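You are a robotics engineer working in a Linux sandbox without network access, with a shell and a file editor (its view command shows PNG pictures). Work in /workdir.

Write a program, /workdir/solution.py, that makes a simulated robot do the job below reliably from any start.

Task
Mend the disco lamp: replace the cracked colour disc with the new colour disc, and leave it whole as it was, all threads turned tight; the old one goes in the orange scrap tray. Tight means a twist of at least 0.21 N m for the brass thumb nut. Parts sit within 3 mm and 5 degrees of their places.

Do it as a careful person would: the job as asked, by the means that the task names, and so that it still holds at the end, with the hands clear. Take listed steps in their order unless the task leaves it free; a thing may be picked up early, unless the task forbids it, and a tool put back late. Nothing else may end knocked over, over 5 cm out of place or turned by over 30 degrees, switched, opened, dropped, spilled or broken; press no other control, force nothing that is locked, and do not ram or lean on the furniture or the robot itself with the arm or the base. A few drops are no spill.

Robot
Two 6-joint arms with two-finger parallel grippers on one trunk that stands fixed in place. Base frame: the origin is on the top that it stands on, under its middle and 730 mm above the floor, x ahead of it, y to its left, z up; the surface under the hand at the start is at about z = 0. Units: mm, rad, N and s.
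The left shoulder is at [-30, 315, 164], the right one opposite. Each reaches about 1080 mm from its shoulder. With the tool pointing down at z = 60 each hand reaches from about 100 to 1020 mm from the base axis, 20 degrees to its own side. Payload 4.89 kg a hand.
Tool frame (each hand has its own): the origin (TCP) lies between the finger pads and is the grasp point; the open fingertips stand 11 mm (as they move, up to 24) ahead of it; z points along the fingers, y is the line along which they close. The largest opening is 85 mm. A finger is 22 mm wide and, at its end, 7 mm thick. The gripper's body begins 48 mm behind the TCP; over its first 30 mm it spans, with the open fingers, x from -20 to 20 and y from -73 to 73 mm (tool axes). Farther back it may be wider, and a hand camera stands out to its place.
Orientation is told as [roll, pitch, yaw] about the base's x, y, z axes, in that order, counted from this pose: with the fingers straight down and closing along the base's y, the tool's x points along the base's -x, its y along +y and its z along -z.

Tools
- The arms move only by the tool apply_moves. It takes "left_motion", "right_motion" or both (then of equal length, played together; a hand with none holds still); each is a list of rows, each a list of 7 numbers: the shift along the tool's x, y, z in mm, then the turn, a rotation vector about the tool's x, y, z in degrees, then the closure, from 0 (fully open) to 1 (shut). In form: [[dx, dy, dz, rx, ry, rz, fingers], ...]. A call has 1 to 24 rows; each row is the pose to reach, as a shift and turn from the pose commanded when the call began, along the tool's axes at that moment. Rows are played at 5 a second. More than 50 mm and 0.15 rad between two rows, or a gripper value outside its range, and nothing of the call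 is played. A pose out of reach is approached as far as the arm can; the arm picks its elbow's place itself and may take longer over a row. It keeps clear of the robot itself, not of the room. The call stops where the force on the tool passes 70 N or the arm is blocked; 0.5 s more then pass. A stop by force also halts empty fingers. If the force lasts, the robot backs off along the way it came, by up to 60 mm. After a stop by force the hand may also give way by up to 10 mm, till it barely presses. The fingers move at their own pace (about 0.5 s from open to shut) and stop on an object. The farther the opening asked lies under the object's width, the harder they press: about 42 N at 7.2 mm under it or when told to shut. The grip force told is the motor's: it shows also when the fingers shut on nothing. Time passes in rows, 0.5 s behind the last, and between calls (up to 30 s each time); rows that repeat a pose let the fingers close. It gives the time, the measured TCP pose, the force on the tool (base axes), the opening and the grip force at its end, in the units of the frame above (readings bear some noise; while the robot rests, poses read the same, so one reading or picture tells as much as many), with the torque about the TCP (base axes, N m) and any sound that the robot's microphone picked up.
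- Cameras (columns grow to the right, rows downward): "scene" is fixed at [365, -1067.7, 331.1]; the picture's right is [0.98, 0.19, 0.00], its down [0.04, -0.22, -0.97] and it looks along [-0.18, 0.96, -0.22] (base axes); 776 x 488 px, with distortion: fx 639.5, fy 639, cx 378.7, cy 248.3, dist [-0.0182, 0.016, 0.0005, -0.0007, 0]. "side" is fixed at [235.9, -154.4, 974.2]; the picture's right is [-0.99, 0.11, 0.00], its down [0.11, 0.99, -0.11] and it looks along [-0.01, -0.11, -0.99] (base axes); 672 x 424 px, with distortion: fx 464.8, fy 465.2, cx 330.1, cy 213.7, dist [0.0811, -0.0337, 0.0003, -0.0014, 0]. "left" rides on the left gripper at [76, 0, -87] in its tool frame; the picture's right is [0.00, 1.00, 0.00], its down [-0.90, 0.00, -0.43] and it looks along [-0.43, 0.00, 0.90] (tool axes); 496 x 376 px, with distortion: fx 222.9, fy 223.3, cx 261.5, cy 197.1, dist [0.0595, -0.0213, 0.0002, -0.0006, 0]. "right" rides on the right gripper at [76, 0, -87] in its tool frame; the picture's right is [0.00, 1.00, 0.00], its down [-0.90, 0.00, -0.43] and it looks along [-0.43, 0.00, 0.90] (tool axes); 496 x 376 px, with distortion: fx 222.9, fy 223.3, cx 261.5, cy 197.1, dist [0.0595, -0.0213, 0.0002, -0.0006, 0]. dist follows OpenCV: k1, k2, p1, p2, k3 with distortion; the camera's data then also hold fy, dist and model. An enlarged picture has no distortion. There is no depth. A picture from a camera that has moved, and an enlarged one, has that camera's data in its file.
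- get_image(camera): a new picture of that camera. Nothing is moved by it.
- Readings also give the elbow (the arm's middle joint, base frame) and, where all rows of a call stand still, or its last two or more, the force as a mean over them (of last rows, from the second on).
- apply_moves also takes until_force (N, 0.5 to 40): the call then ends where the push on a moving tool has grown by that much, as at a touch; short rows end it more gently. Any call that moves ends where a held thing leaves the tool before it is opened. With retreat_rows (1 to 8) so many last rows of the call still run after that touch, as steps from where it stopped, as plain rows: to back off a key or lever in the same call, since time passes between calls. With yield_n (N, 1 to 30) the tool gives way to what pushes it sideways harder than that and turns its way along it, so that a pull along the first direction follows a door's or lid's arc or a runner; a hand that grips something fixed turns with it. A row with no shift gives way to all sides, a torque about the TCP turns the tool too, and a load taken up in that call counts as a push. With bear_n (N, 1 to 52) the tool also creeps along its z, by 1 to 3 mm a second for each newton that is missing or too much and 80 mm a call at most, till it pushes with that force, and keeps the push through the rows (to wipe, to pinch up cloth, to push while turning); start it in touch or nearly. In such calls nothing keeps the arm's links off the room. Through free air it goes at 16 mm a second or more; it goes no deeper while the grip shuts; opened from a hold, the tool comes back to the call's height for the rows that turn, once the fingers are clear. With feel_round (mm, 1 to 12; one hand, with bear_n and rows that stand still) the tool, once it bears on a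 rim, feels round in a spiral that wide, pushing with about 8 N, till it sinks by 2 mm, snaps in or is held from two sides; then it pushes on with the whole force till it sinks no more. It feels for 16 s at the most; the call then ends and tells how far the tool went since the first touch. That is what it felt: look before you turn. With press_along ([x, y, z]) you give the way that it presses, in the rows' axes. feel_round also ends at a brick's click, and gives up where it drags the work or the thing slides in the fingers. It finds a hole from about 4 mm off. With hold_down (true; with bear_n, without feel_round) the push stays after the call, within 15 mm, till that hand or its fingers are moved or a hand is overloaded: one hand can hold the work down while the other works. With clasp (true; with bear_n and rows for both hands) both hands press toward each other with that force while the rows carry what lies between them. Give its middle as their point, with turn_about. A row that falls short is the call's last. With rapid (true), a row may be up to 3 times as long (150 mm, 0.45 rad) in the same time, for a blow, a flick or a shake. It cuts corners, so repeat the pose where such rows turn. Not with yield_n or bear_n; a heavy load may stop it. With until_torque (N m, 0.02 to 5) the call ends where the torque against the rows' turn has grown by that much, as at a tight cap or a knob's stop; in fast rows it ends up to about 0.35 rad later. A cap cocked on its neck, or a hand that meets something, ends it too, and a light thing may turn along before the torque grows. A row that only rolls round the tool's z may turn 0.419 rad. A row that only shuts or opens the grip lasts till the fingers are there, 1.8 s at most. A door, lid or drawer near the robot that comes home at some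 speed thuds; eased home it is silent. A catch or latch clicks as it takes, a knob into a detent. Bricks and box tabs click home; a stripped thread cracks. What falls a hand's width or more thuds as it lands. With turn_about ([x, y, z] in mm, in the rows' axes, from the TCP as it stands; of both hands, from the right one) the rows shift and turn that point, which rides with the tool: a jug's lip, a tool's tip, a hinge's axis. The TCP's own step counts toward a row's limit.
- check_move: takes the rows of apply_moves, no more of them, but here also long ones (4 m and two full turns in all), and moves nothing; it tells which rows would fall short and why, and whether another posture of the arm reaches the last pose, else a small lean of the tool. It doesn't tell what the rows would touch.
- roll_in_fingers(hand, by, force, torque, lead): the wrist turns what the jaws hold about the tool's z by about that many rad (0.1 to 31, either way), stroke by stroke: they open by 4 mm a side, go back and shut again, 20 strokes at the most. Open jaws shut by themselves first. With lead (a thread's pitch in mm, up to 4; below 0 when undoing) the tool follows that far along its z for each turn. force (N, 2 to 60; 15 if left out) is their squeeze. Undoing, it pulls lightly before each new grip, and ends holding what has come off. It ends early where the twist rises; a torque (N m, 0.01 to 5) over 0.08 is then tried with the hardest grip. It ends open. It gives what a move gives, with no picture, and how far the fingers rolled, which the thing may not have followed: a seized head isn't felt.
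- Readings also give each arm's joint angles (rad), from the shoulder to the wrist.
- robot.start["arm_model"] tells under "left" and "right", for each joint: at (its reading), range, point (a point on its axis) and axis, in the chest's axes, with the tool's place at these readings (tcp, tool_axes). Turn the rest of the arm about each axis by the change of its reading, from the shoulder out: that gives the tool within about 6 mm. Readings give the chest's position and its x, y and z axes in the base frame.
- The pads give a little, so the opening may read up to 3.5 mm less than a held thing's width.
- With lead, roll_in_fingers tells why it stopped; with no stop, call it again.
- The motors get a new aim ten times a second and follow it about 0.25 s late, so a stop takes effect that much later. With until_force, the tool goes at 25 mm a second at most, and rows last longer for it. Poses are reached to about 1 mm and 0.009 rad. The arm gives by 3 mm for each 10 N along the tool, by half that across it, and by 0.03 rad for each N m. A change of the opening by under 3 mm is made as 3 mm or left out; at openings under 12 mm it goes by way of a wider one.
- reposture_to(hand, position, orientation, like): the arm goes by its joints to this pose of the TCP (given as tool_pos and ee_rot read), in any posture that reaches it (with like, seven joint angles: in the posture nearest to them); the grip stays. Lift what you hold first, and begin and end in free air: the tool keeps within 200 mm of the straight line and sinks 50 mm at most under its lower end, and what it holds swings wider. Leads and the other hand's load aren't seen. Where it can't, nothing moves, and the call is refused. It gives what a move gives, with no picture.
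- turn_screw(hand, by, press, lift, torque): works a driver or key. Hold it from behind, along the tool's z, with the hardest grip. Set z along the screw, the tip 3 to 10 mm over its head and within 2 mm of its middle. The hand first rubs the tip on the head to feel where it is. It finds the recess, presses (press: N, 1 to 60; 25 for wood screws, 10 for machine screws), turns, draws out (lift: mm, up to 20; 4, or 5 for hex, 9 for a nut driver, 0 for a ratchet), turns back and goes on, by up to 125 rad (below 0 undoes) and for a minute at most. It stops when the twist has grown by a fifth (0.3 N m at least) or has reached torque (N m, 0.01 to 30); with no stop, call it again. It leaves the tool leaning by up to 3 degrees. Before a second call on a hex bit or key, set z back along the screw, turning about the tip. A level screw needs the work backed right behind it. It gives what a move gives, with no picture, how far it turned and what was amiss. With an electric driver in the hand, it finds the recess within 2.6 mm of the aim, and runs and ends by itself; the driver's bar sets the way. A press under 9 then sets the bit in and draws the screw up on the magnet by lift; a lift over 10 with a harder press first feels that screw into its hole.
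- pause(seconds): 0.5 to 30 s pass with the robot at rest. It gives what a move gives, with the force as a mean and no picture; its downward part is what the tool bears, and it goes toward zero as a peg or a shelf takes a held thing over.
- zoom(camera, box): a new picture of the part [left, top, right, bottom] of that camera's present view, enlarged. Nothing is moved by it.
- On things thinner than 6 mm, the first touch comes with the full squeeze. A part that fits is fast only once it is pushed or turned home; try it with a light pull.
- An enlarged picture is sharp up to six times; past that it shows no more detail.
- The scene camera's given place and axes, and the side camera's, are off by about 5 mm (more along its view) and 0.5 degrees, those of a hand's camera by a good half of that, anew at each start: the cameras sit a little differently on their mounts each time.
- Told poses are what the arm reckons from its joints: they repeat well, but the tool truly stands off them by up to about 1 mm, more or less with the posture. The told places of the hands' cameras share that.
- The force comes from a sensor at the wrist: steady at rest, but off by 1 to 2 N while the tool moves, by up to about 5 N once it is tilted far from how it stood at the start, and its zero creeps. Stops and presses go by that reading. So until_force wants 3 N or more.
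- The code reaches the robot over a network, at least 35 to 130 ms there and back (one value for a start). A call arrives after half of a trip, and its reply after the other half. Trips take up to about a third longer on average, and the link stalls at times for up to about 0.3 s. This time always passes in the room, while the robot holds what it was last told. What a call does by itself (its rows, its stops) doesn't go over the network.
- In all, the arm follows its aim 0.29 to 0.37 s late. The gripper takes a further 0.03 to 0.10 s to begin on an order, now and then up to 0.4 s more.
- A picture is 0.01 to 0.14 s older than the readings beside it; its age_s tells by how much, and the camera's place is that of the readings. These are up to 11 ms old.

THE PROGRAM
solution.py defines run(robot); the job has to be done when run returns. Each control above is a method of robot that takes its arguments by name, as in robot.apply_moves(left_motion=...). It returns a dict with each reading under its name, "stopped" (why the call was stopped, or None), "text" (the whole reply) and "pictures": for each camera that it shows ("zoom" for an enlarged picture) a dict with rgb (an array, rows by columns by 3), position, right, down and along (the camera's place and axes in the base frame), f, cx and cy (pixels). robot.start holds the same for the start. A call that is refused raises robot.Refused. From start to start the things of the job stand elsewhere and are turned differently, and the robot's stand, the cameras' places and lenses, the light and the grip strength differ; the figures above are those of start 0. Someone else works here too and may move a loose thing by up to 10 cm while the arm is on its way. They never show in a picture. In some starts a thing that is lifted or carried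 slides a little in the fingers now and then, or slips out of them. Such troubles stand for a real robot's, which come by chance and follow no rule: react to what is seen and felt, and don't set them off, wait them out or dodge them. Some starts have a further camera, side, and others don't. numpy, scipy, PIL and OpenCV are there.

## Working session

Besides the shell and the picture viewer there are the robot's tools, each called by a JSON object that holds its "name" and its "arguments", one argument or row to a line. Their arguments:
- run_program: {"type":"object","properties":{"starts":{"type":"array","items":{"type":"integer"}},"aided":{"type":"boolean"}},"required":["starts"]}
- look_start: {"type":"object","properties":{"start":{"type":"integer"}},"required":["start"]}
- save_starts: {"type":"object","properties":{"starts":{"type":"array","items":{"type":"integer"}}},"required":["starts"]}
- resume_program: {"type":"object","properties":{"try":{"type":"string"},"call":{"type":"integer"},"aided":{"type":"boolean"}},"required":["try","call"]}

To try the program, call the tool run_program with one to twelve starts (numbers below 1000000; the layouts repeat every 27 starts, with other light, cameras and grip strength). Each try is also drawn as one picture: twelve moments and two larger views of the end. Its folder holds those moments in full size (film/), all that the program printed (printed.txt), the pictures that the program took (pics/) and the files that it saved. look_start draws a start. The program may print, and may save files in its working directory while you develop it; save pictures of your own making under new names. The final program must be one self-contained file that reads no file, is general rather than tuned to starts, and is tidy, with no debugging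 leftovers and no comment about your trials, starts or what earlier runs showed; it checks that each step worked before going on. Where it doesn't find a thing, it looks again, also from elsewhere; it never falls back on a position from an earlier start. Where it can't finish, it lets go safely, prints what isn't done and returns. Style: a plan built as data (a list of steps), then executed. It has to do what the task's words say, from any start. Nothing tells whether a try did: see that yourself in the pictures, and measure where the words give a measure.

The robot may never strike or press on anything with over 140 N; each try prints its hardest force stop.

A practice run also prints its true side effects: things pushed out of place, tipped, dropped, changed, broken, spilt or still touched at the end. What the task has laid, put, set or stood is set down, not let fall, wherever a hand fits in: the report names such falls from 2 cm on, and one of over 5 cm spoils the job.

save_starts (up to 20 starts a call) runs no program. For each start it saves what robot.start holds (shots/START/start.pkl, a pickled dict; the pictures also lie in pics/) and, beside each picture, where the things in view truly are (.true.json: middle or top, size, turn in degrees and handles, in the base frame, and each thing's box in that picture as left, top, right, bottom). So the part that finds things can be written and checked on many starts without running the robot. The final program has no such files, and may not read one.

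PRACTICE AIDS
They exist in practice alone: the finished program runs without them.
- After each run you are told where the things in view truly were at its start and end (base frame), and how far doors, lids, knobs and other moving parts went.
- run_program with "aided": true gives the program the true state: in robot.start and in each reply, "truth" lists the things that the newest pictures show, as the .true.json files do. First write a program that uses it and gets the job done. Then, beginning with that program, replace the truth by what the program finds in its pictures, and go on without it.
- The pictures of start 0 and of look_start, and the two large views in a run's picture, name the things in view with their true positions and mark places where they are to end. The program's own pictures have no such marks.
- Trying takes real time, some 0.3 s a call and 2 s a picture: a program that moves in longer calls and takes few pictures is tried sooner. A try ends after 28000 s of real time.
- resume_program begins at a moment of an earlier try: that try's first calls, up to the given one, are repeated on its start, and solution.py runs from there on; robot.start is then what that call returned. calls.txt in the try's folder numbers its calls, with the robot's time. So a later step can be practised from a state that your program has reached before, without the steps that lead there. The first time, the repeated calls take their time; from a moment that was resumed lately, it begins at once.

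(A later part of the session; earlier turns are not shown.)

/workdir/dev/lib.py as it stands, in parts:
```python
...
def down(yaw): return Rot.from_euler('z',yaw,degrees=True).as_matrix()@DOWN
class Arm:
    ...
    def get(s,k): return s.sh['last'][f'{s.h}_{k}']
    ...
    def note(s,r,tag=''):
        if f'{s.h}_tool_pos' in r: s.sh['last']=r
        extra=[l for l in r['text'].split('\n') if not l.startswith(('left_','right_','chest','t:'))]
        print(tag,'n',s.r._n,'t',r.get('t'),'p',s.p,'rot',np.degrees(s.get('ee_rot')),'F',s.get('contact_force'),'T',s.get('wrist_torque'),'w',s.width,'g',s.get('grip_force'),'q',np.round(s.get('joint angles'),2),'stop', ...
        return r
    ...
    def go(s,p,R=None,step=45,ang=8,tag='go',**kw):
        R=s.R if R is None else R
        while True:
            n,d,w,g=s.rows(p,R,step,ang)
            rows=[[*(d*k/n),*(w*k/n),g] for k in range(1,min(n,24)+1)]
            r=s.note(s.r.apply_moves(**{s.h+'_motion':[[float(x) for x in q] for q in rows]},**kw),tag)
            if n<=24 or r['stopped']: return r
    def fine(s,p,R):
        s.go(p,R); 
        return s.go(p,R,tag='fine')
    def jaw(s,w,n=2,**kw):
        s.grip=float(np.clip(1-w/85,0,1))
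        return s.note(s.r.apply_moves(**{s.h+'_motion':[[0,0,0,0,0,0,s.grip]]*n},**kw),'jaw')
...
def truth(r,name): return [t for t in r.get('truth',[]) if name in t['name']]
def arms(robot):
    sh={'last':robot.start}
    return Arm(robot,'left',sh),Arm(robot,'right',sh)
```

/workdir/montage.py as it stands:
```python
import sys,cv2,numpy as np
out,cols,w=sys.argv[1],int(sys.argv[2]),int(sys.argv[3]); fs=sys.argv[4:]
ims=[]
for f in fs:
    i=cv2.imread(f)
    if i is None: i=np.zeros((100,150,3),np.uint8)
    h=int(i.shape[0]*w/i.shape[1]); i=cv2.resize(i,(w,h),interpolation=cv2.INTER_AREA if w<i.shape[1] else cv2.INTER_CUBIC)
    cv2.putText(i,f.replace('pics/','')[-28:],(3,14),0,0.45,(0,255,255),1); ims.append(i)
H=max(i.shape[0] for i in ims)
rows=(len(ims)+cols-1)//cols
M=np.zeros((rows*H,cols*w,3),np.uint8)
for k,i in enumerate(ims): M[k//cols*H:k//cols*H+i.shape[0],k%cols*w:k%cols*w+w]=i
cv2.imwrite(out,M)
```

View /workdir/runs/005_start0/film.png

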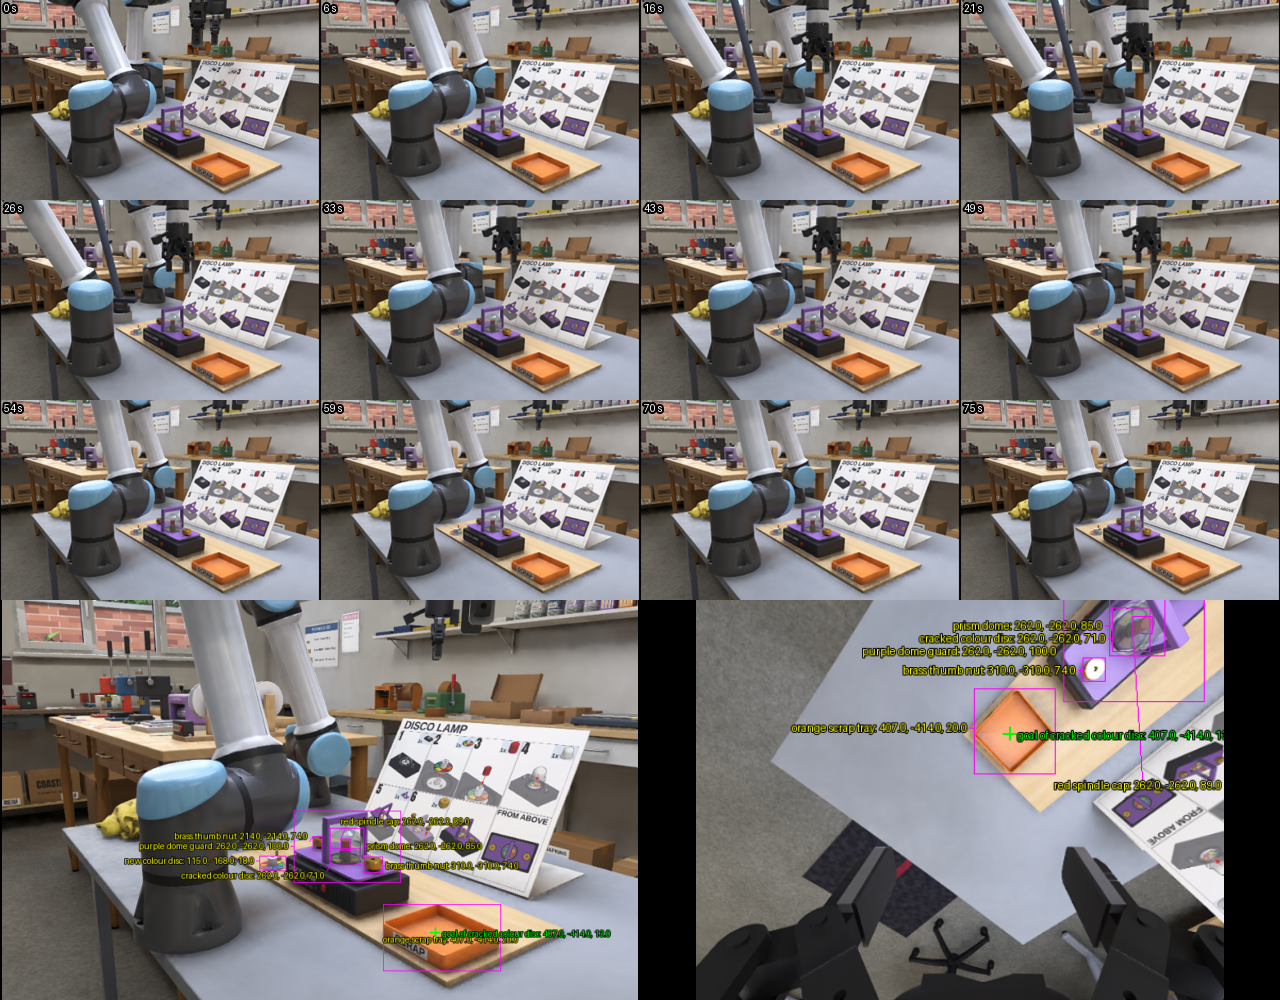

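```bash
cd /workdir; python3 montage.py pics/m1.png 2 900 runs/005_start0/film/05_33s.png shots/5/pics/000_side.png shots/12/pics/000_scene.png shots/5/pics/000_scene.png shots/12/pics/000_side.png shots/8/pics/000_side.png
```

```text
(no output)
```

View /workdir/pics/m1.png

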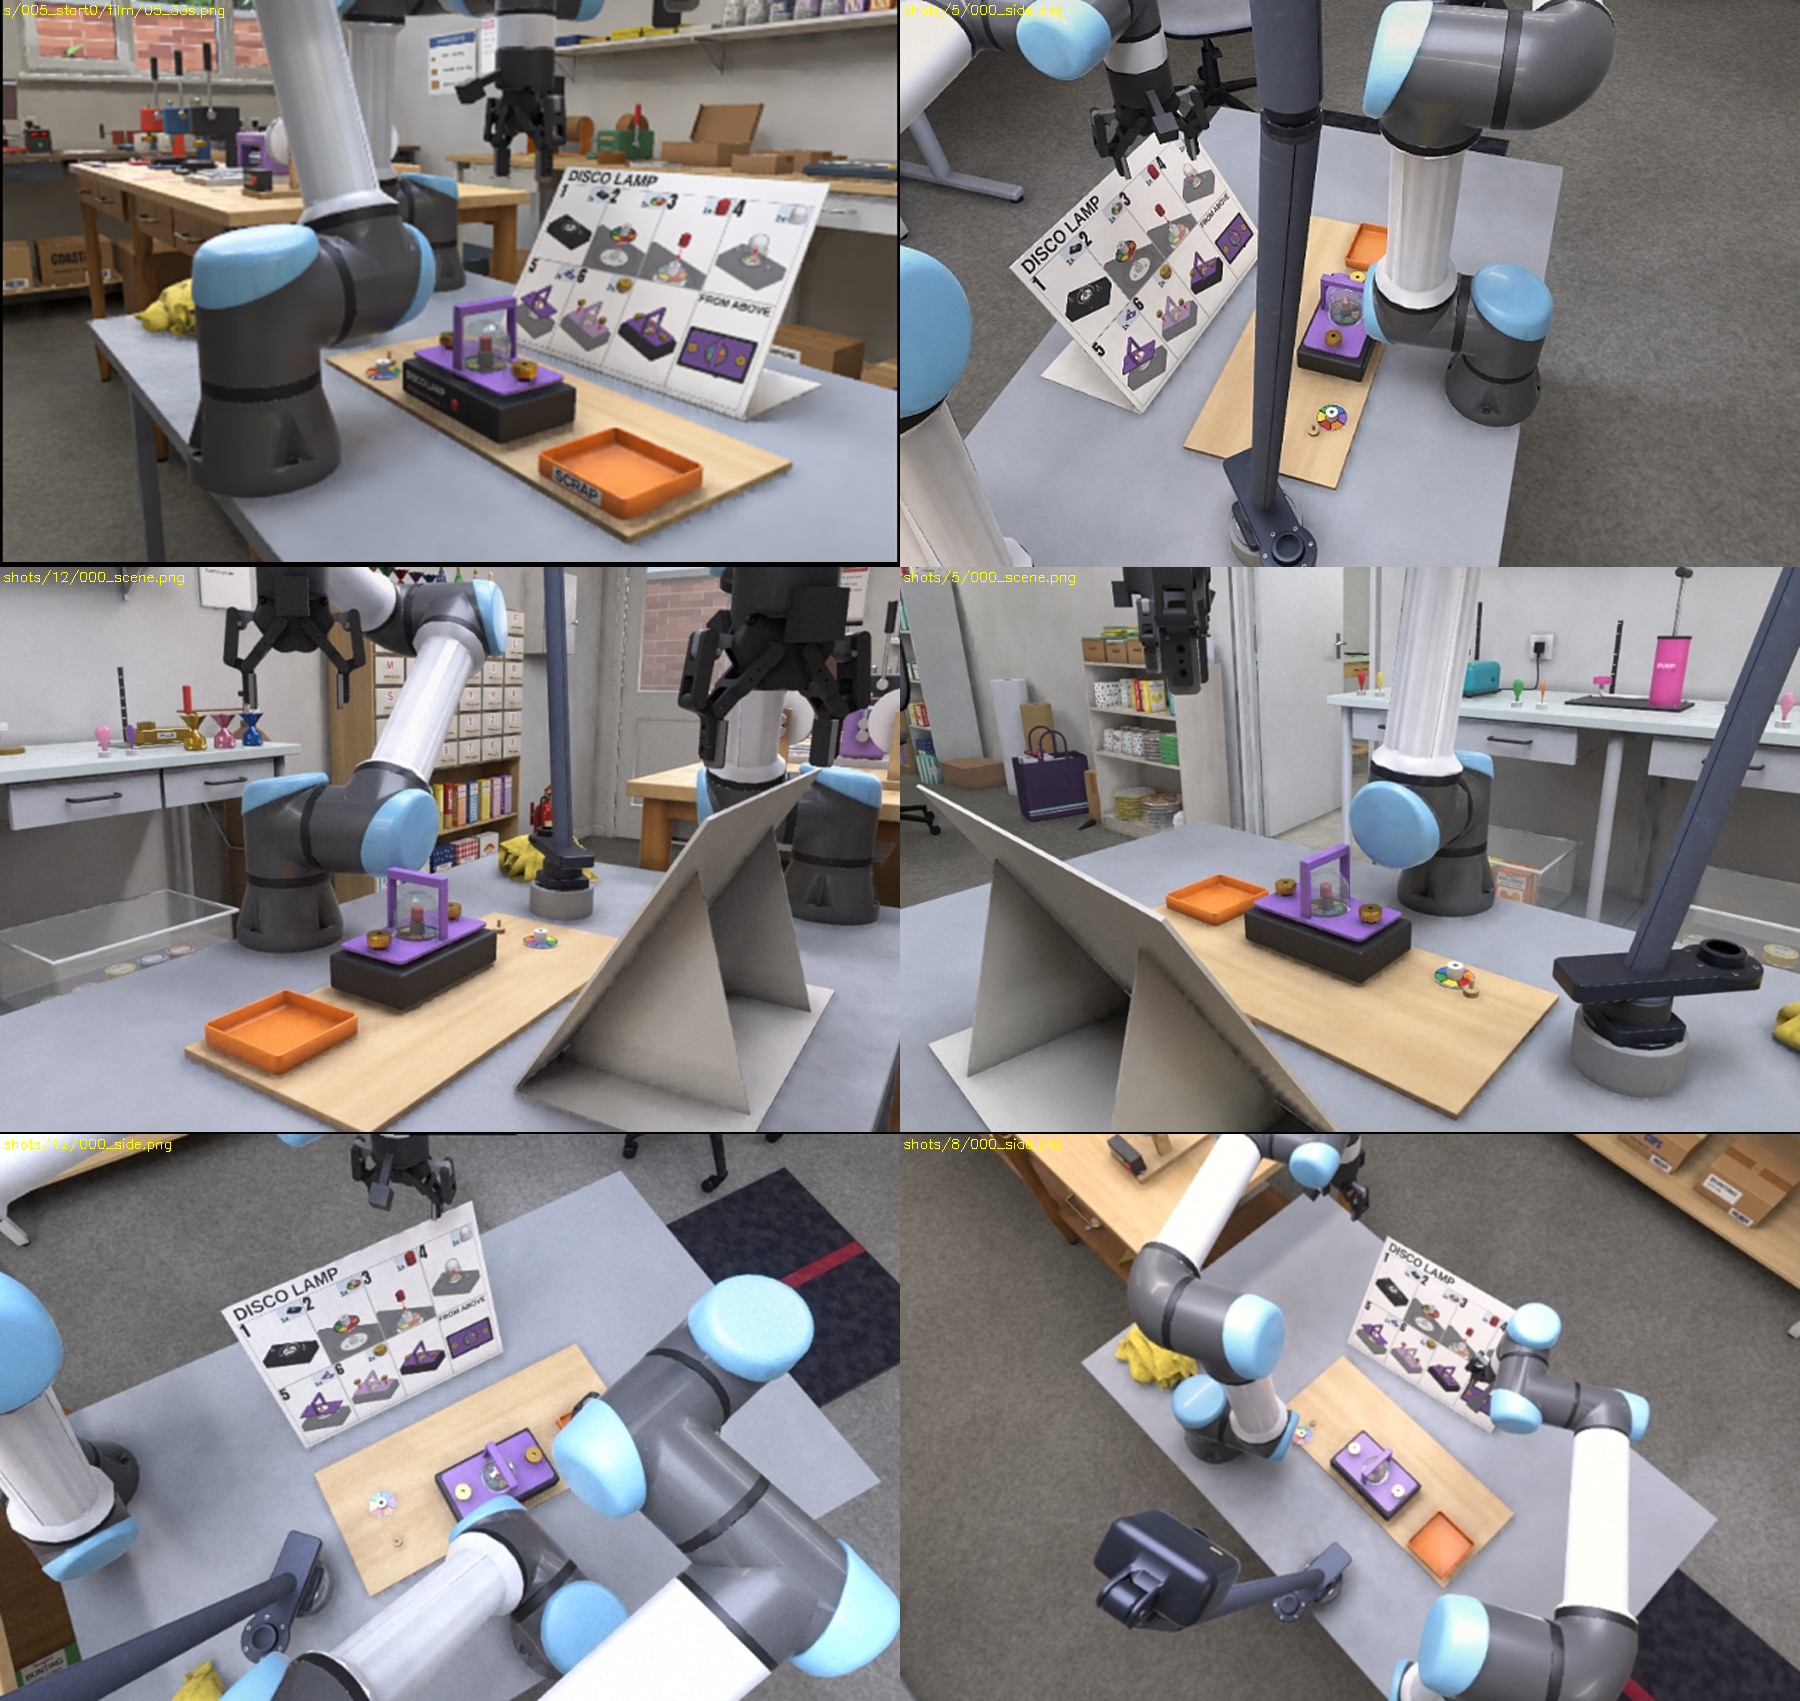

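```bash
cd /workdir; python3 - <<'E'
s=open('dev/lib.py').read()
s=s.replace("""if not l.startswith(('left_','right_','chest','t:'))]""","""if not l.startswith(('left_','right_','chest','t:','left joints','right joints','stops so','hardest press'))]""")
s=s.replace(""",'q',np.round(s.get('joint angles'),2),'stop',r['stopped'],extra,list(r.get('pictures',{})))""",""",extra or '')""")
s+='''
def tr(r,name):
    for t in truth(r,name): print('   TRUE',t['name'],t.get('centre'),t.get('yaw'),t.get('tilt'),t.get('foot_top_z'))
def shot(robot,cam,name='',box=None):
    r=robot.get_image(camera=cam) if box is None else robot.zoom(camera=cam,box=box)
    if name: tr(r,name)
    return r
def proj(pic,P):
    d=np.array(P,float)-pic['position']; z=d@pic['along']
    return np.array([pic['cx']+pic['f']*(d@pic['right'])/z,pic['cy']+pic['f']*(d@pic['down'])/z])
def zat(robot,pic,cam,P,mm,name=''):
    u=proj(pic,P); z=(np.array(P)-pic['position'])@pic['along']; h=mm*pic['f']/z
    return shot(robot,cam,name,[float(u[0]-h*1.3),float(u[1]-h),float(u[0]+h*1.3),float(u[1]+h)])
'''
open('dev/lib.py','w').write(s)
E
cat > dev/e3.py <<'E'
def run(robot):
    L,R=arms(robot)
    sc=robot.start['pictures']['scene']
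    L.go(L.p*[1,1,0]+[0,0,420]); L.go([420,300,420],down(0))
    R.go([310,-310,200],down(-45)); R.jaw(44)
    R.fine([310.08,-310.08,125],down(-45))
    shot(robot,'right','nut',[200,160,320,250])
    R.fine([310.08,-310.08,96],down(-45))
    zat(robot,sc,'scene',[290,-290,110],70)
    shot(robot,'right')
    R.jaw(26,3)
    zat(robot,sc,'scene',[310,-310,80],30)
    R.jaw(36,3)
    R.go([310.08,-310.08,96],down(-90))
    r=R.note(robot.roll_in_fingers(hand='right',by=-3.0,force=40,lead=-1.0),'roll')
    zat(robot,sc,'scene',[310,-310,80],30,'nut')
    r=R.note(robot.roll_in_fingers(hand='right',by=-12.0,force=20,lead=-1.0),'roll')
    zat(robot,sc,'scene',[310,-310,80],30,'nut')
E
cat dev/lib.py dev/e3.py > solution.py
```

```text
(no output)
```

{"name": "run_program", "arguments": {
  "starts": [0],
  "aided": true
}}

```text
start 0: the program ran to its end; ended at 87 s after 19 calls; force stops 0; side effects: none; picture: runs/006_start0/film.png
truly, at the start (base frame, mm): new colour disc middle [115.0, -168.0, 18.0], turned 166.0 degrees; prism dome middle [262.0, -262.0, 85.0], turned -45.0 degrees; purple dome guard middle [262.0, -262.0, 100.0], turned -45.0 degrees; red spindle cap middle [262.0, -262.0, 89.0], turned -45.0 degrees; brass thumb nut middle [214.0, -214.0, 74.0], turned -45.0 degrees; brass thumb nut middle [310.0, -310.0, 74.0], turned -45.0 degrees; cracked colour disc middle [262.0, -262.0, 71.0], turned -45.0 degrees; disco scrap top [407.0, -414.0, 13.0], turned -45.0 degrees; disco lamp leaflet middle [461.0, -15.0, 133.0], turned -42.0 degrees; orange scrap tray middle [407.0, -414.0, 20.0], turned -45.0 degrees; disco lamp housing middle [262.0, -262.0, 50.0], turned -45.0 degrees; disco lamp board middle [297.0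, -226.0, 15.0], turned -45.0 degrees
truly, at the end (base frame, mm): new colour disc middle [115.0, -168.0, 18.0], turned 166.0 degrees; prism dome middle [262.0, -262.0, 85.0], turned -45.0 degrees; purple dome guard middle [262.0, -262.0, 100.0], turned -45.0 degrees; red spindle cap middle [262.0, -262.0, 89.0], turned -45.0 degrees; brass thumb nut middle [214.0, -214.0, 74.0], turned -45.0 degrees; brass thumb nut middle [310.0, -310.0, 76.0], turned 94.0 degrees; cracked colour disc middle [262.0, -262.0, 71.0], turned -45.0 degrees; disco scrap top [407.0, -414.0, 13.0], turned -45.0 degrees; disco lamp housing middle [262.0, -262.0, 50.0], turned -45.0 degrees; disco lamp board middle [297.0, -226.0, 15.0], turned -45.0 degrees; orange scrap tray middle [407.0, -414.0, 20.0], turned -45.0 degrees; disco lamp leaflet middle [461.0, -15.0, 133.0], turned -42.0 degrees
go n 2 t 1.1 p [386.4 -35.  419.9] rot [-0.11 -0.11  0.  ] F [0.2, 0.1, -0.5] T [-0.02, 0.01, -0.01] w 85.1 g 0.2 
go n 3 t 3.5 p [419.7 300.1 420.3] rot [-0.29  0.    0.  ] F [0.4, -0.2, -0.3] T [0.04, 0.05, 0.01] w 85.1 g 0.1 
go n 4 t 5.7 p [ 310.3 -309.4  200.1] rot [  0.11  -0.11 -45.03] F [-0.4, -0.1, 0.6] T [0.02, -0.05, -0.01] w 85.1 g 0.1 
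jaw n 5 t 7.2 p [ 310.4 -309.4  200.2] rot [  0.    -0.11 -45.03] F [-0.1, -0.3, 0.7] T [0.04, -0.02, -0.01] w 44.4 g 0.1 
go n 6 t 8.4 p [ 309.4 -310.4  124.8] rot [  0.     0.11 -45.03] F [0.1, 0.1, 0.5] T [-0.01, 0.02, 0.0] w 44.4 g 0.1 
fine n 7 t 9.4 p [ 310.6 -310.2  124.8] rot [  0.11   0.11 -45.03] F [-0.4, 0.1, 0.8] T [-0.02, -0.06, -0.01] w 44.4 g 0.2 
   TRUE brass thumb nut [214.0, -214.0, 74.0] -45.0 0 [65.0, 83.0]
   TRUE brass thumb nut [310.0, -310.0, 74.0] -45.0 0 [65.0, 83.0]
go n 9 t 10.5 p [ 309.5 -310.3   96.6] rot [  0.     0.11 -45.03] F [0.2, 0.0, 0.3] T [0.01, 0.04, 0.01] w 44.4 g 0.0 
fine n 10 t 11.4 p [ 310.8 -310.    95.7] rot [ -0.17  -0.4  -44.98] F [-0.1, 0.4, 0.8] T [-0.04, -0.02, 0.0] w 44.4 g 0.1 
jaw n 13 t 13.6 p [ 310.8 -309.9   95.9] rot [ -0.23  -0.29 -44.98] F [-1.1, 0.5, 1.6] T [0.0, -0.13, -0.02] w 28.1 g 19.9 
jaw n 15 t 15.3 p [ 310.8 -309.9   95.9] rot [ -0.23  -0.29 -44.98] F [-0.4, 0.5, 0.9] T [-0.06, -0.06, -0.01] w 36.3 g 0.0 
go n 16 t 17.3 p [ 309.9 -310.3   95.7] rot [ -0.11  -0.11 -89.78] F [0.2, 0.2, 0.2] T [-0.01, 0.03, 0.0] w 36.3 g 0.1 
roll n 17 t 28.1 p [ 309.5 -308.    96.9] rot [ 0.23 -0.29 81.88] F [-0.1, -0.1, 0.2] T [0.02, -0.02, 0.0] w 42.2 g 0.0 ['fingers rolled: -3.002', 'strokes: 2']
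   TRUE brass thumb nut [214.0, -214.0, 74.0] -45.0 0 [65.0, 83.0]
   TRUE brass thumb nut [310.0, -310.0, 74.0] 127.0 0 [65.0, 83.0]
roll n 19 t 87.0 p [ 309.8 -309.8   99.5] rot [ 1.09  0.   49.62] F [-0.2, 0.1, 0.5] T [-0.01, -0.03, 0.0] w 42.2 g 0.1 ['fingers rolled: -12.008', 'strokes: 5']
   TRUE brass thumb nut [214.0, -214.0, 74.0] -45.0 0 [65.0, 83.0]
   TRUE brass thumb nut [310.0, -310.0, 76.0] 94.0 0 [67.0, 85.0]
```

```bash
cd /workdir; cat > last.sh <<'E'
#!/bin/bash
# montage of the last run's pictures (without the start pictures)
d=${3:-$(ls -d runs/* | tail -1)}; echo $d
cd /workdir/$d/pics; python3 /workdir/montage.py /workdir/pics/m1.png ${1:-3} ${2:-600} $(ls *.png | grep -v '^000_')
E
chmod +x last.sh; ./last.sh; cat $(ls -d runs/* | tail -1)/printed.txt | head -8
```

```text
runs/006_start0
go n 2 t 1.1 p [386.4 -35.  419.9] rot [-0.11 -0.11  0.  ] F [0.2, 0.1, -0.5] T [-0.02, 0.01, -0.01] w 85.1 g 0.2 
go n 3 t 3.5 p [419.7 300.1 420.3] rot [-0.29  0.    0.  ] F [0.4, -0.2, -0.3] T [0.04, 0.05, 0.01] w 85.1 g 0.1 
go n 4 t 5.7 p [ 310.3 -309.4  200.1] rot [  0.11  -0.11 -45.03] F [-0.4, -0.1, 0.6] T [0.02, -0.05, -0.01] w 85.1 g 0.1 
jaw n 5 t 7.2 p [ 310.4 -309.4  200.2] rot [  0.    -0.11 -45.03] F [-0.1, -0.3, 0.7] T [0.04, -0.02, -0.01] w 44.4 g 0.1 
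go n 6 t 8.4 p [ 309.4 -310.4  124.8] rot [  0.     0.11 -45.03] F [0.1, 0.1, 0.5] T [-0.01, 0.02, 0.0] w 44.4 g 0.1 
fine n 7 t 9.4 p [ 310.6 -310.2  124.8] rot [  0.11   0.11 -45.03] F [-0.4, 0.1, 0.8] T [-0.02, -0.06, -0.01] w 44.4 g 0.2 
   TRUE brass thumb nut [214.0, -214.0, 74.0] -45.0 0 [65.0, 83.0]
   TRUE brass thumb nut [310.0, -310.0, 74.0] -45.0 0 [65.0, 83.0]
```

View /workdir/pics/m1.png

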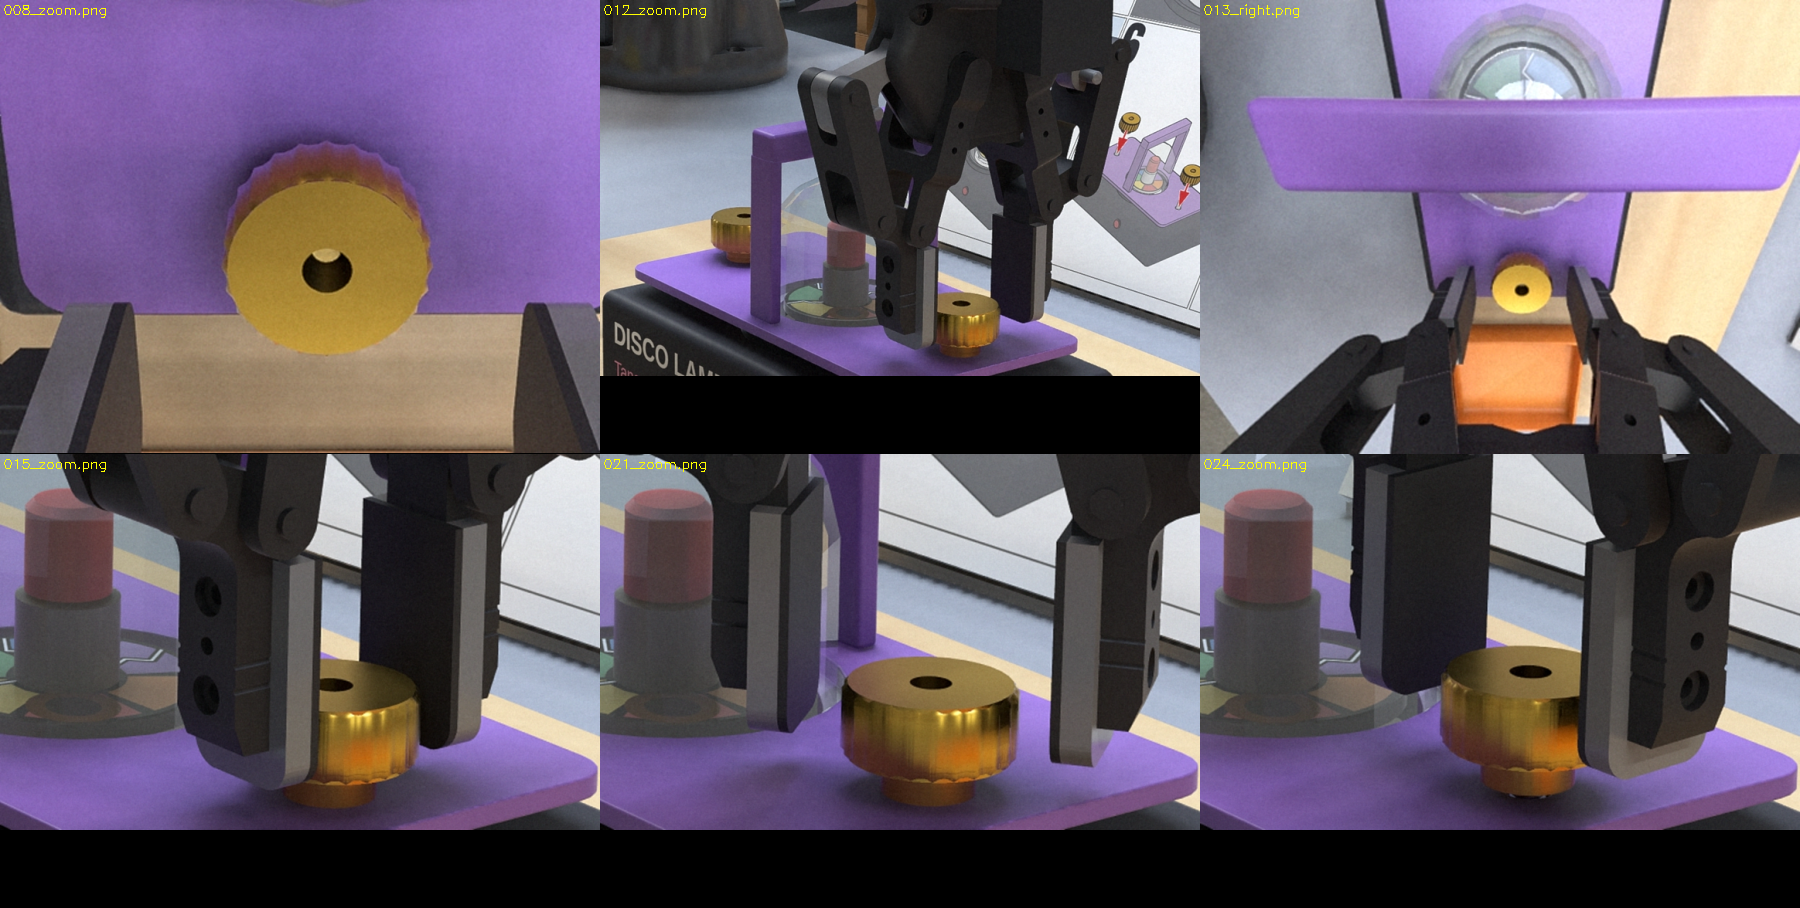

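```bash
cd /workdir; cat runs/006_start0/calls.txt | tail -5; cat > dev/e4.py <<'E'
def run(robot):
    L,R=arms(robot)
    sc=shot(robot,'scene')['pictures']['scene']
    for i in range(5):
        t=time.time()
        r=R.note(robot.roll_in_fingers(hand='right',by=-18.0,force=20,lead=-1.0),'roll')
        print(time.time()-t)
        zat(robot,sc,'scene',[310,-310,80],30,'nut')
        if R.width<30: break
    R.grip=1-22/85
    R.go(R.p+[0,0,25],step=10)
    zat(robot,sc,'scene',[310,-310,85],30,'nut')
    shot(robot,'right','nut',[200,180,320,290])
E
cat dev/lib.py dev/e4.py > solution.py
```

```text
15 17.3 s apply_moves
16 28.1 s roll_in_fingers
17 28.2 s zoom
18 87.0 s roll_in_fingers
19 87.2 s zoom
```

{"name": "resume_program", "arguments": {
  "try": "runs/006_start0",
  "call": 18,
  "aided": true
}}

```text
start 0: the program ran to its end; ended at 228 s after 8 calls; force stops 0; side effects: disco nut2 is still touched; picture: runs/007_start0/film.png
truly, at the start (base frame, mm): new colour disc middle [115.0, -168.0, 18.0], turned 166.0 degrees; prism dome middle [262.0, -262.0, 85.0], turned -45.0 degrees; purple dome guard middle [262.0, -262.0, 100.0], turned -45.0 degrees; red spindle cap middle [262.0, -262.0, 89.0], turned -45.0 degrees; brass thumb nut middle [214.0, -214.0, 74.0], turned -45.0 degrees; brass thumb nut middle [310.0, -310.0, 74.0], turned -45.0 degrees; cracked colour disc middle [262.0, -262.0, 71.0], turned -45.0 degrees; disco scrap top [407.0, -414.0, 13.0], turned -45.0 degrees; disco lamp leaflet middle [461.0, -15.0, 133.0], turned -42.0 degrees; orange scrap tray middle [407.0, -414.0, 20.0], turned -45.0 degrees; disco lamp housing middle [262.0, -262.0, 50.0], turned -45.0 degrees; disco lamp board middle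 [297.0, -226.0, 15.0], turned -45.0 degrees
truly, at the end (base frame, mm): new colour disc middle [115.0, -168.0, 18.0], turned 166.0 degrees; prism dome middle [262.0, -263.0, 85.0], turned -45.0 degrees; purple dome guard middle [261.0, -262.0, 100.0], turned -45.0 degrees; red spindle cap middle [261.0, -263.0, 89.0], turned -45.0 degrees; brass thumb nut middle [214.0, -214.0, 74.0], turned -45.0 degrees; brass thumb nut middle [309.0, -311.0, 111.0], turned 15.0 degrees; cracked colour disc middle [262.0, -263.0, 71.0], turned -45.0 degrees; disco scrap top [407.0, -414.0, 13.0], turned -45.0 degrees; disco lamp housing middle [261.0, -263.0, 50.0], turned -45.0 degrees; disco lamp board middle [297.0, -226.0, 15.0], turned -45.0 degrees; orange scrap tray middle [407.0, -414.0, 20.0], turned -45.0 degrees; disco lamp leaflet middle [461.0, -15.0, 133.0], turned -42.0 degrees
roll n 3 t 150.9 p [ 309.4 -309.9  102.1] rot [  0.57  -1.09 149.77] F [-0.1, 0.6, 0.1] T [-0.06, 0.0, 0.01] w 42.2 g 0.2 ['fingers rolled: -14.312', 'strokes: 6']
149.85899949073792
   TRUE brass thumb nut [214.0, -214.0, 74.0] -45.0 0 [65.0, 83.0]
   TRUE brass thumb nut [309.0, -311.0, 79.0] -165.0 0 [70.0, 88.0]
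roll n 5 t 225.6 p [ 309.3 -310.5  109.1] rot [  0.97  -0.97 149.71] F [0.0, 0.4, -0.6] T [-0.05, 0.02, 0.0] w 28.1 g 41.7 ['fingers rolled: -15.708', 'strokes: 6', 'stopped: it has come off its thread and is still held']
173.92210292816162
   TRUE brass thumb nut [214.0, -214.0, 74.0] -45.0 0 [65.0, 83.0]
   TRUE brass thumb nut [309.0, -311.0, 85.0] 15.0 2 [75.0, 95.0]
go n 7 t 227.1 p [ 309.3 -310.3  135.1] rot [  0.97  -0.97 149.71] F [-0.4, 0.6, -0.5] T [-0.08, -0.06, 0.0] w 28.1 g 26.1 
   TRUE brass thumb nut [214.0, -214.0, 74.0] -45.0 0 [65.0, 83.0]
   TRUE brass thumb nut [309.0, -311.0, 111.0] 15.0 2 [101.0, 121.0]
   TRUE brass thumb nut [214.0, -214.0, 74.0] -45.0 0 [65.0, 83.0]
   TRUE brass thumb nut [309.0, -311.0, 111.0] 15.0 2 [101.0, 121.0]
```

```bash
cd /workdir; ./last.sh
```

```text
runs/007_start0
```

View /workdir/pics/m1.png

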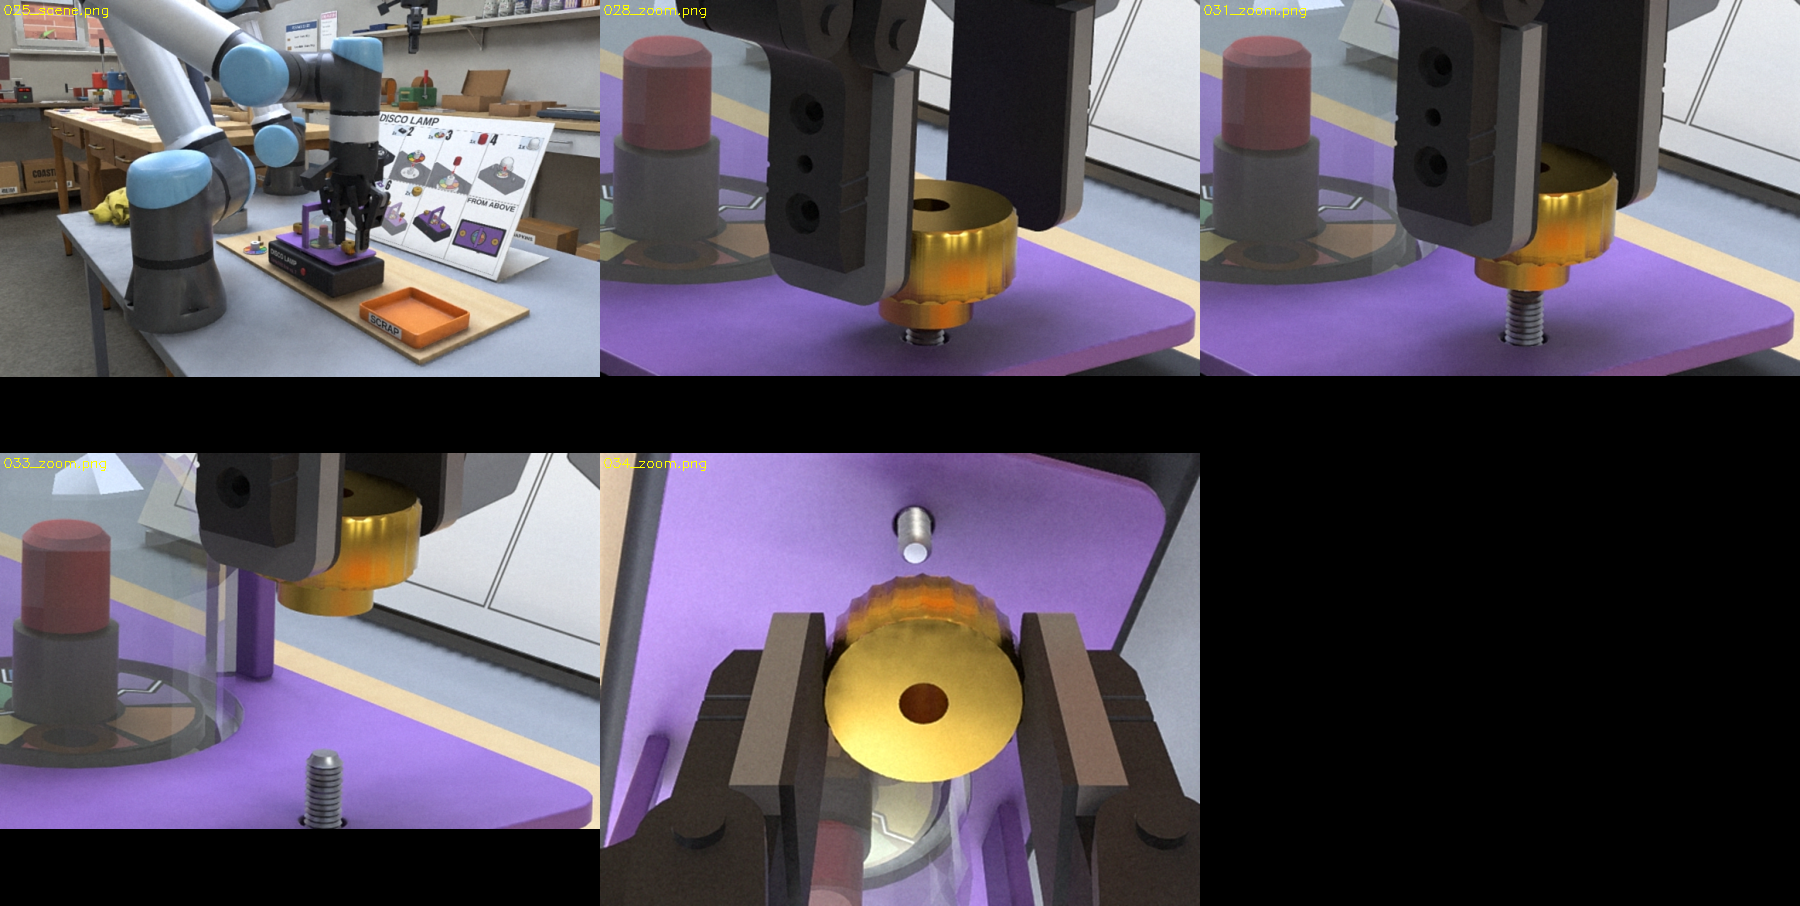

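```bash
cd /workdir; cat runs/007_start0/calls.txt | tail -4; cat >> dev/lib.py <<'E'
def loc(x,y,z,c=(261.5,-262.5),a=-45):
    M=Rot.from_euler('z',a,degrees=True).as_matrix()[:2,:2]
    return np.array([*(np.array(c)+M@[x,y]),z])
E
cat > dev/e5.py <<'E'
def run(robot):
    L,R=arms(robot); R.grip=1-22/85
    sc=shot(robot,'scene')['pictures']['scene']
    R.go([309.3,-310.3,170]); R.go(loc(150,115,170),down(45)); R.go(loc(150,115,45),down(45))
    R.go(loc(150,115,30),down(45),step=3,until_force=3); R.jaw(45)
    R.go(loc(150,115,90),down(45)); shot(robot,'right','nut'); shot(robot,'right','',[200,140,320,230])
    R.go(loc(150,115,170)); R.go(loc(-68,0,170),down(-90)); R.jaw(38)
    z=96
    R.fine(loc(-68,0,120),down(-90))
    R.go(loc(-68,0,z),down(-90))
    n=11
    for i in range(8):
        t=time.time()
        c=1-(20 if i==0 else 26)/85; o=1-36/85
        rows=[[0,0,0,0,0,0,c]]+[[0,0,0,0,0,-23.5*k,c] for k in range(1,n+1)]
        R.note(robot.apply_moves(right_motion=rows),'undo')
        rows=[[0,0,0,0,0,0,o]]+[[0,0,-0.72,0,0,0,o]]+[[0,0,-0.72,0,0,23.5*k,o] for k in range(1,n+1)]
        R.note(robot.apply_moves(right_motion=rows),'back')
        print(time.time()-t)
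        if i in (0,7): zat(robot,sc,'scene',loc(-68,0,80),30,'nut')
    r=R.note(robot.roll_in_fingers(hand='right',by=-18.0,force=20,lead=-1.0),'roll')
    R.grip=1-22/85
    zat(robot,sc,'scene',loc(-68,0,80),30,'nut')
    R.go(R.p+[0,0,25],step=10)
    shot(robot,'right','nut',[200,180,320,290])
    R.go(loc(-68,0,170)); R.go(loc(210,115,170),down(45)); R.go(loc(210,115,45),down(45))
    R.go(loc(210,115,30),down(45),step=3,until_force=3); R.jaw(45)
    R.go(loc(210,115,180)); R.go(loc(0,0,200),down(45)); shot(robot,'right','ous')
E
cat dev/lib.py dev/e5.py > solution.py
```

```text
23 225.8 s zoom
24 227.1 s apply_moves
25 227.3 s zoom
26 227.5 s zoom
```

{"name": "resume_program", "arguments": {
  "try": "runs/007_start0",
  "call": 26,
  "aided": true
}}

```text
start 0: the program ran to its end; ended at 378 s after 45 calls; force stops 0; side effects: none; picture: runs/008_start0/film.png
truly, at the start (base frame, mm): new colour disc middle [115.0, -168.0, 18.0], turned 166.0 degrees; prism dome middle [262.0, -262.0, 85.0], turned -45.0 degrees; purple dome guard middle [262.0, -262.0, 100.0], turned -45.0 degrees; red spindle cap middle [262.0, -262.0, 89.0], turned -45.0 degrees; brass thumb nut middle [214.0, -214.0, 74.0], turned -45.0 degrees; brass thumb nut middle [310.0, -310.0, 74.0], turned -45.0 degrees; cracked colour disc middle [262.0, -262.0, 71.0], turned -45.0 degrees; disco scrap top [407.0, -414.0, 13.0], turned -45.0 degrees; disco lamp leaflet middle [461.0, -15.0, 133.0], turned -42.0 degrees; orange scrap tray middle [407.0, -414.0, 20.0], turned -45.0 degrees; disco lamp housing middle [262.0, -262.0, 50.0], turned -45.0 degrees; disco lamp board middle [297.0, -226.0, 15.0], turned -45.0 degrees
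truly, at the end (base frame, mm): new colour disc middle [116.0, -168.0, 18.0], turned 166.0 degrees; prism dome middle [261.0, -264.0, 85.0], turned -44.0 degrees; purple dome guard middle [262.0, -265.0, 100.0], turned -45.0 degrees; red spindle cap middle [261.0, -265.0, 89.0], turned -44.0 degrees; brass thumb nut middle [497.0, -325.0, 20.0], turned -165.0 degrees; brass thumb nut middle [450.0, -289.0, 18.0], turned -90.0 degrees; cracked colour disc middle [261.0, -264.0, 71.0], turned -44.0 degrees; disco scrap top [407.0, -414.0, 13.0], turned -45.0 degrees; disco lamp housing middle [261.0, -265.0, 50.0], turned -44.0 degrees; disco lamp board middle [297.0, -227.0, 15.0], turned -45.0 degrees; orange scrap tray middle [407.0, -414.0, 20.0], turned -45.0 degrees; disco lamp leaflet middle [461.0, -15.0, 133.0], turned -42.0 degrees
s far as the arm can: row 7 (row 7: joint 6 at its end (1 is at the shoulder); short by 1.0 mm and 0.314 rad)']
12.96901822090149
undo n 30 t 286.9 p [ 212.6 -216.9  100.7] rot [  0.11  -0.97 103.3 ] F [-5.5, 5.8, 1.0] T [0.15, 0.03, -0.02] w 28.1 g 20.0 
back n 31 t 290.9 p [ 214.  -218.   100.7] rot [  -0.69    0.17 -155.33] F [-0.4, 0.3, 0.1] T [-0.04, -0.04, 0.01] w 35.9 g 0.0 
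22.915918350219727
undo n 32 t 294.3 p [ 213.4 -217.5  101.2] rot [  0.17  -0.57 103.71] F [-3.8, 0.9, 1.1] T [0.0, 0.12, -0.03] w 26.6 g 1.9 
back n 33 t 297.8 p [ 214.2 -217.8  101.6] rot [  -0.8     0.17 -155.39] F [0.1, -0.1, 0.0] T [0.02, 0.04, -0.01] w 36.6 g 0.0 
17.886791467666626
   TRUE brass thumb nut [213.0, -217.0, 78.0] -9.0 0 [69.0, 87.0]
   TRUE brass thumb nut [450.0, -289.0, 18.0] -90.0 0 [9.0, 27.0]
roll n 35 t 363.6 p [ 211.8 -217.2  109.4] rot [  0.06  -1.2  154.47] F [0.1, 0.0, -0.3] T [0.0, 0.02, 0.0] w 25.9 g 40.7 ['fingers rolled: -17.977', 'strokes: 6', 'stopped: it has come off its thread and is still held']
   TRUE brass thumb nut [213.0, -218.0, 86.0] -48.0 1 [76.0, 95.0]
   TRUE brass thumb nut [450.0, -289.0, 18.0] -90.0 0 [9.0, 27.0]
go n 37 t 365.2 p [ 211.8 -217.1  135. ] rot [  0.06  -1.2  154.47] F [0.0, -0.1, -0.3] T [0.02, 0.01, 0.0] w 25.9 g 22.0 
   TRUE brass thumb nut [213.0, -218.0, 111.0] -48.0 1 [102.0, 120.0]
   TRUE brass thumb nut [450.0, -289.0, 18.0] -90.0 0 [9.0, 27.0]
go n 39 t 366.4 p [ 213.9 -214.6  170. ] rot [  0.06  -1.09 154.47] F [0.3, -0.1, -1.0] T [0.04, 0.06, -0.02] w 25.9 g 21.7 
go n 40 t 369.9 p [ 491.6 -329.   169.1] rot [ 0.17  0.29 45.32] F [-0.1, 0.3, -0.3] T [-0.04, 0.01, 0.0] w 25.9 g 22.2 
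go n 41 t 371.3 p [ 491.6 -329.3   45.6] rot [-0.17 -0.17 44.92] F [-0.3, 0.7, -0.1] T [-0.1, -0.02, 0.01] w 25.9 g 21.9 
go n 42 t 372.7 p [ 491.4 -328.9   42. ] rot [-0.17 -0.11 44.92] F [-0.4, 0.2, 1.0] T [-0.04, -0.05, 0.02] w 25.9 g 21.8 ["stopped in row 4 (right hand): the force on the tool changed by as much as was asked; the commanded pose now lies on the row's line, as far along as the tool got"]
jaw n 43 t 374.0 p [ 491.4 -328.9   41.9] rot [-0.17 -0.11 44.92] F [-0.1, 0.4, 0.6] T [-0.04, 0.0, 0.01] w 45.1 g 0.0 
go n 44 t 375.6 p [ 491.  -330.3  179.5] rot [-0.17 -0.17 44.92] F [0.3, 0.3, 0.1] T [-0.03, 0.06, 0.0] w 45.1 g 0.0 
go n 45 t 377.5 p [ 261.7 -262.9  200.5] rot [ 0.06  0.   44.81] F [0.2, 0.3, 0.4] T [-0.02, 0.04, 0.0] w 45.1 g 0.0 
   TRUE disco lamp housing [261.0, -265.0, 50.0] -44.0 0 [9.0, 91.0]
```

```bash
cd /workdir; ./last.sh; head -30 $(ls -d runs/* | tail -1)/printed.txt
```

```text
runs/008_start0
go n 3 t 228.6 p [ 309.2 -310.3  170.2] rot [  1.03  -1.03 149.71] F [0.2, 0.0, -1.0] T [0.0, 0.03, -0.02] w 28.1 g 26.5 
go n 4 t 232.2 p [ 449.3 -286.9  169.5] rot [ 0.17 -0.17 45.32] F [-0.5, -0.1, -0.1] T [0.02, -0.07, 0.0] w 28.1 g 25.9 
go n 5 t 233.6 p [ 448.7 -288.2   46. ] rot [-0.23  0.11 44.81] F [-0.1, 0.3, 0.4] T [-0.04, 0.0, 0.01] w 28.1 g 25.6 
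go n 6 t 234.9 p [ 449.  -287.8   41.9] rot [-0.23  0.11 44.81] F [-0.4, 0.1, 0.9] T [-0.02, -0.06, 0.01] w 28.1 g 26.0 ["stopped in row 3 (right hand): the force on the tool changed by as much as was asked; the commanded pose now lies on the row's line, as far along as the tool got"]
jaw n 7 t 236.3 p [ 449.  -287.8   41.8] rot [-0.23  0.11 44.81] F [-0.2, 0.3, 0.4] T [-0.04, -0.02, 0.01] w 45.1 g 0.1 
go n 8 t 237.4 p [ 448.9 -287.    90.4] rot [ 0.17 -0.11 44.81] F [0.4, -0.2, 0.2] T [0.03, 0.08, 0.01] w 45.1 g 0.0 
   TRUE brass thumb nut [214.0, -214.0, 74.0] -45.0 0 [65.0, 83.0]
   TRUE brass thumb nut [450.0, -289.0, 18.0] -90.0 0 [9.0, 27.0]
go n 11 t 238.9 p [ 448.9 -287.2  169.7] rot [ 0.17 -0.11 44.81] F [-0.2, 0.3, 0.3] T [-0.04, -0.02, 0.0] w 45.1 g 0.0 
go n 12 t 243.1 p [ 212.9 -215.4  169.3] rot [  0.17  -0.11 -90.01] F [0.4, 0.5, 0.4] T [-0.05, 0.07, 0.01] w 45.1 g 0.1 
jaw n 13 t 244.4 p [ 213.  -215.3  169.4] rot [  0.17  -0.11 -89.9 ] F [0.6, 0.1, 0.1] T [0.01, 0.1, 0.0] w 38.1 g 0.0 
go n 14 t 245.6 p [ 213.5 -214.   120.8] rot [ -0.11  -0.17 -89.9 ] F [0.0, -0.6, 0.3] T [0.1, 0.02, 0.02] w 38.1 g 0.1 
fine n 15 t 246.6 p [ 213.7 -214.2  119.6] rot [ -0.11   0.4  -89.9 ] F [-0.6, 0.2, 1.1] T [-0.03, -0.06, 0.0] w 38.1 g 0.0 
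go n 16 t 247.5 p [ 212.9 -215.1   96.2] rot [ -0.11  -0.17 -90.01] F [0.1, 0.1, 0.9] T [-0.01, 0.01, 0.01] w 38.1 g 0.1 
undo n 17 t 250.9 p [ 211.  -213.7   96.6] rot [  0.11  -0.57 168.62] F [-8.3, 3.5, 5.2] T [0.1, 0.29, -0.02] w 28.1 g 41.0 
back n 18 t 254.9 p [ 213.6 -215.1   96.5] rot [  0.23  -0.17 -90.53] F [0.6, 0.4, 0.6] T [-0.05, 0.09, 0.0] w 35.9 g 0.2 
22.023353576660156
   TRUE brass thumb nut [213.0, -214.0, 75.0] -147.0 0 [66.0, 84.0]
   TRUE brass thumb nut [450.0, -289.0, 18.0] -90.0 0 [9.0, 27.0]
undo n 20 t 257.1 p [ 213.3 -214.2   96.5] rot [ 0.11  0.   -6.88] F [1.6, 2.3, 0.4] T [0.02, 0.0, -0.02] w 26.3 g 1.5 ['stopped in row 5 (right hand): the held thing left the tool; the commanded pose is now the measured one']
back n 21 t 259.9 p [ 214.  -215.8   97.4] rot [   0.      0.11 -154.18] F [0.0, 0.4, 0.1] T [-0.04, 0.03, 0.0] w 36.3 g 0.1 ['right hand out of reach, approached as far as the arm can: row 9 (row 9: joint 6 at its end (1 is at the shoulder); short by 1.0 mm and 0.297 rad)']
13.8081693649292
undo n 22 t 263.3 p [ 213.5 -215.5   97.6] rot [  0.23  -0.4  104.79] F [-2.9, 0.4, 0.1] T [0.03, 0.08, -0.02] w 26.6 g 1.5 
back n 23 t 266.8 p [ 214.5 -215.4   97.9] rot [  -0.11    0.   -154.18] F [0.0, 0.1, 0.4] T [-0.01, 0.02, 0.01] w 36.6 g 0.1 
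19.308051347732544
undo n 24 t 268.9 p [ 214.3 -215.3   98.4] rot [  0.63   0.   -23.84] F [0.9, 1.8, 0.8] T [-0.05, -0.08, -0.03] w 26.6 g 1.8 ['stopped in row 7 (right hand): the held thing left the tool; the commanded pose is now the measured one']
back n 25 t 271.4 p [ 214.4 -216.6   99. ] rot [  -0.29    0.4  -155.04] F [-0.2, 0.8, 0.2] T [-0.12, -0.03, 0.0] w 35.5 g 0.0 ['right hand out of reach, approached as far as the arm can: row 8 (row 8: joint 6 at its end (1 is at the shoulder); short by 1.0 mm and 0.175 rad)']
13.144351482391357
undo n 26 t 274.8 p [ 213.4 -216.6   98.6] rot [  0.    -0.97 104.11] F [-6.2, 0.3, 1.8] T [-0.11, 0.11, 0.0] w 26.3 g 2.8 
back n 27 t 278.7 p [ 214.8 -216.3   99.6] rot [  -0.4     0.4  -154.99] F [0.2, 0.3, 0.2] T [-0.03, 0.03, 0.0] w 35.9 g 0.0 
```

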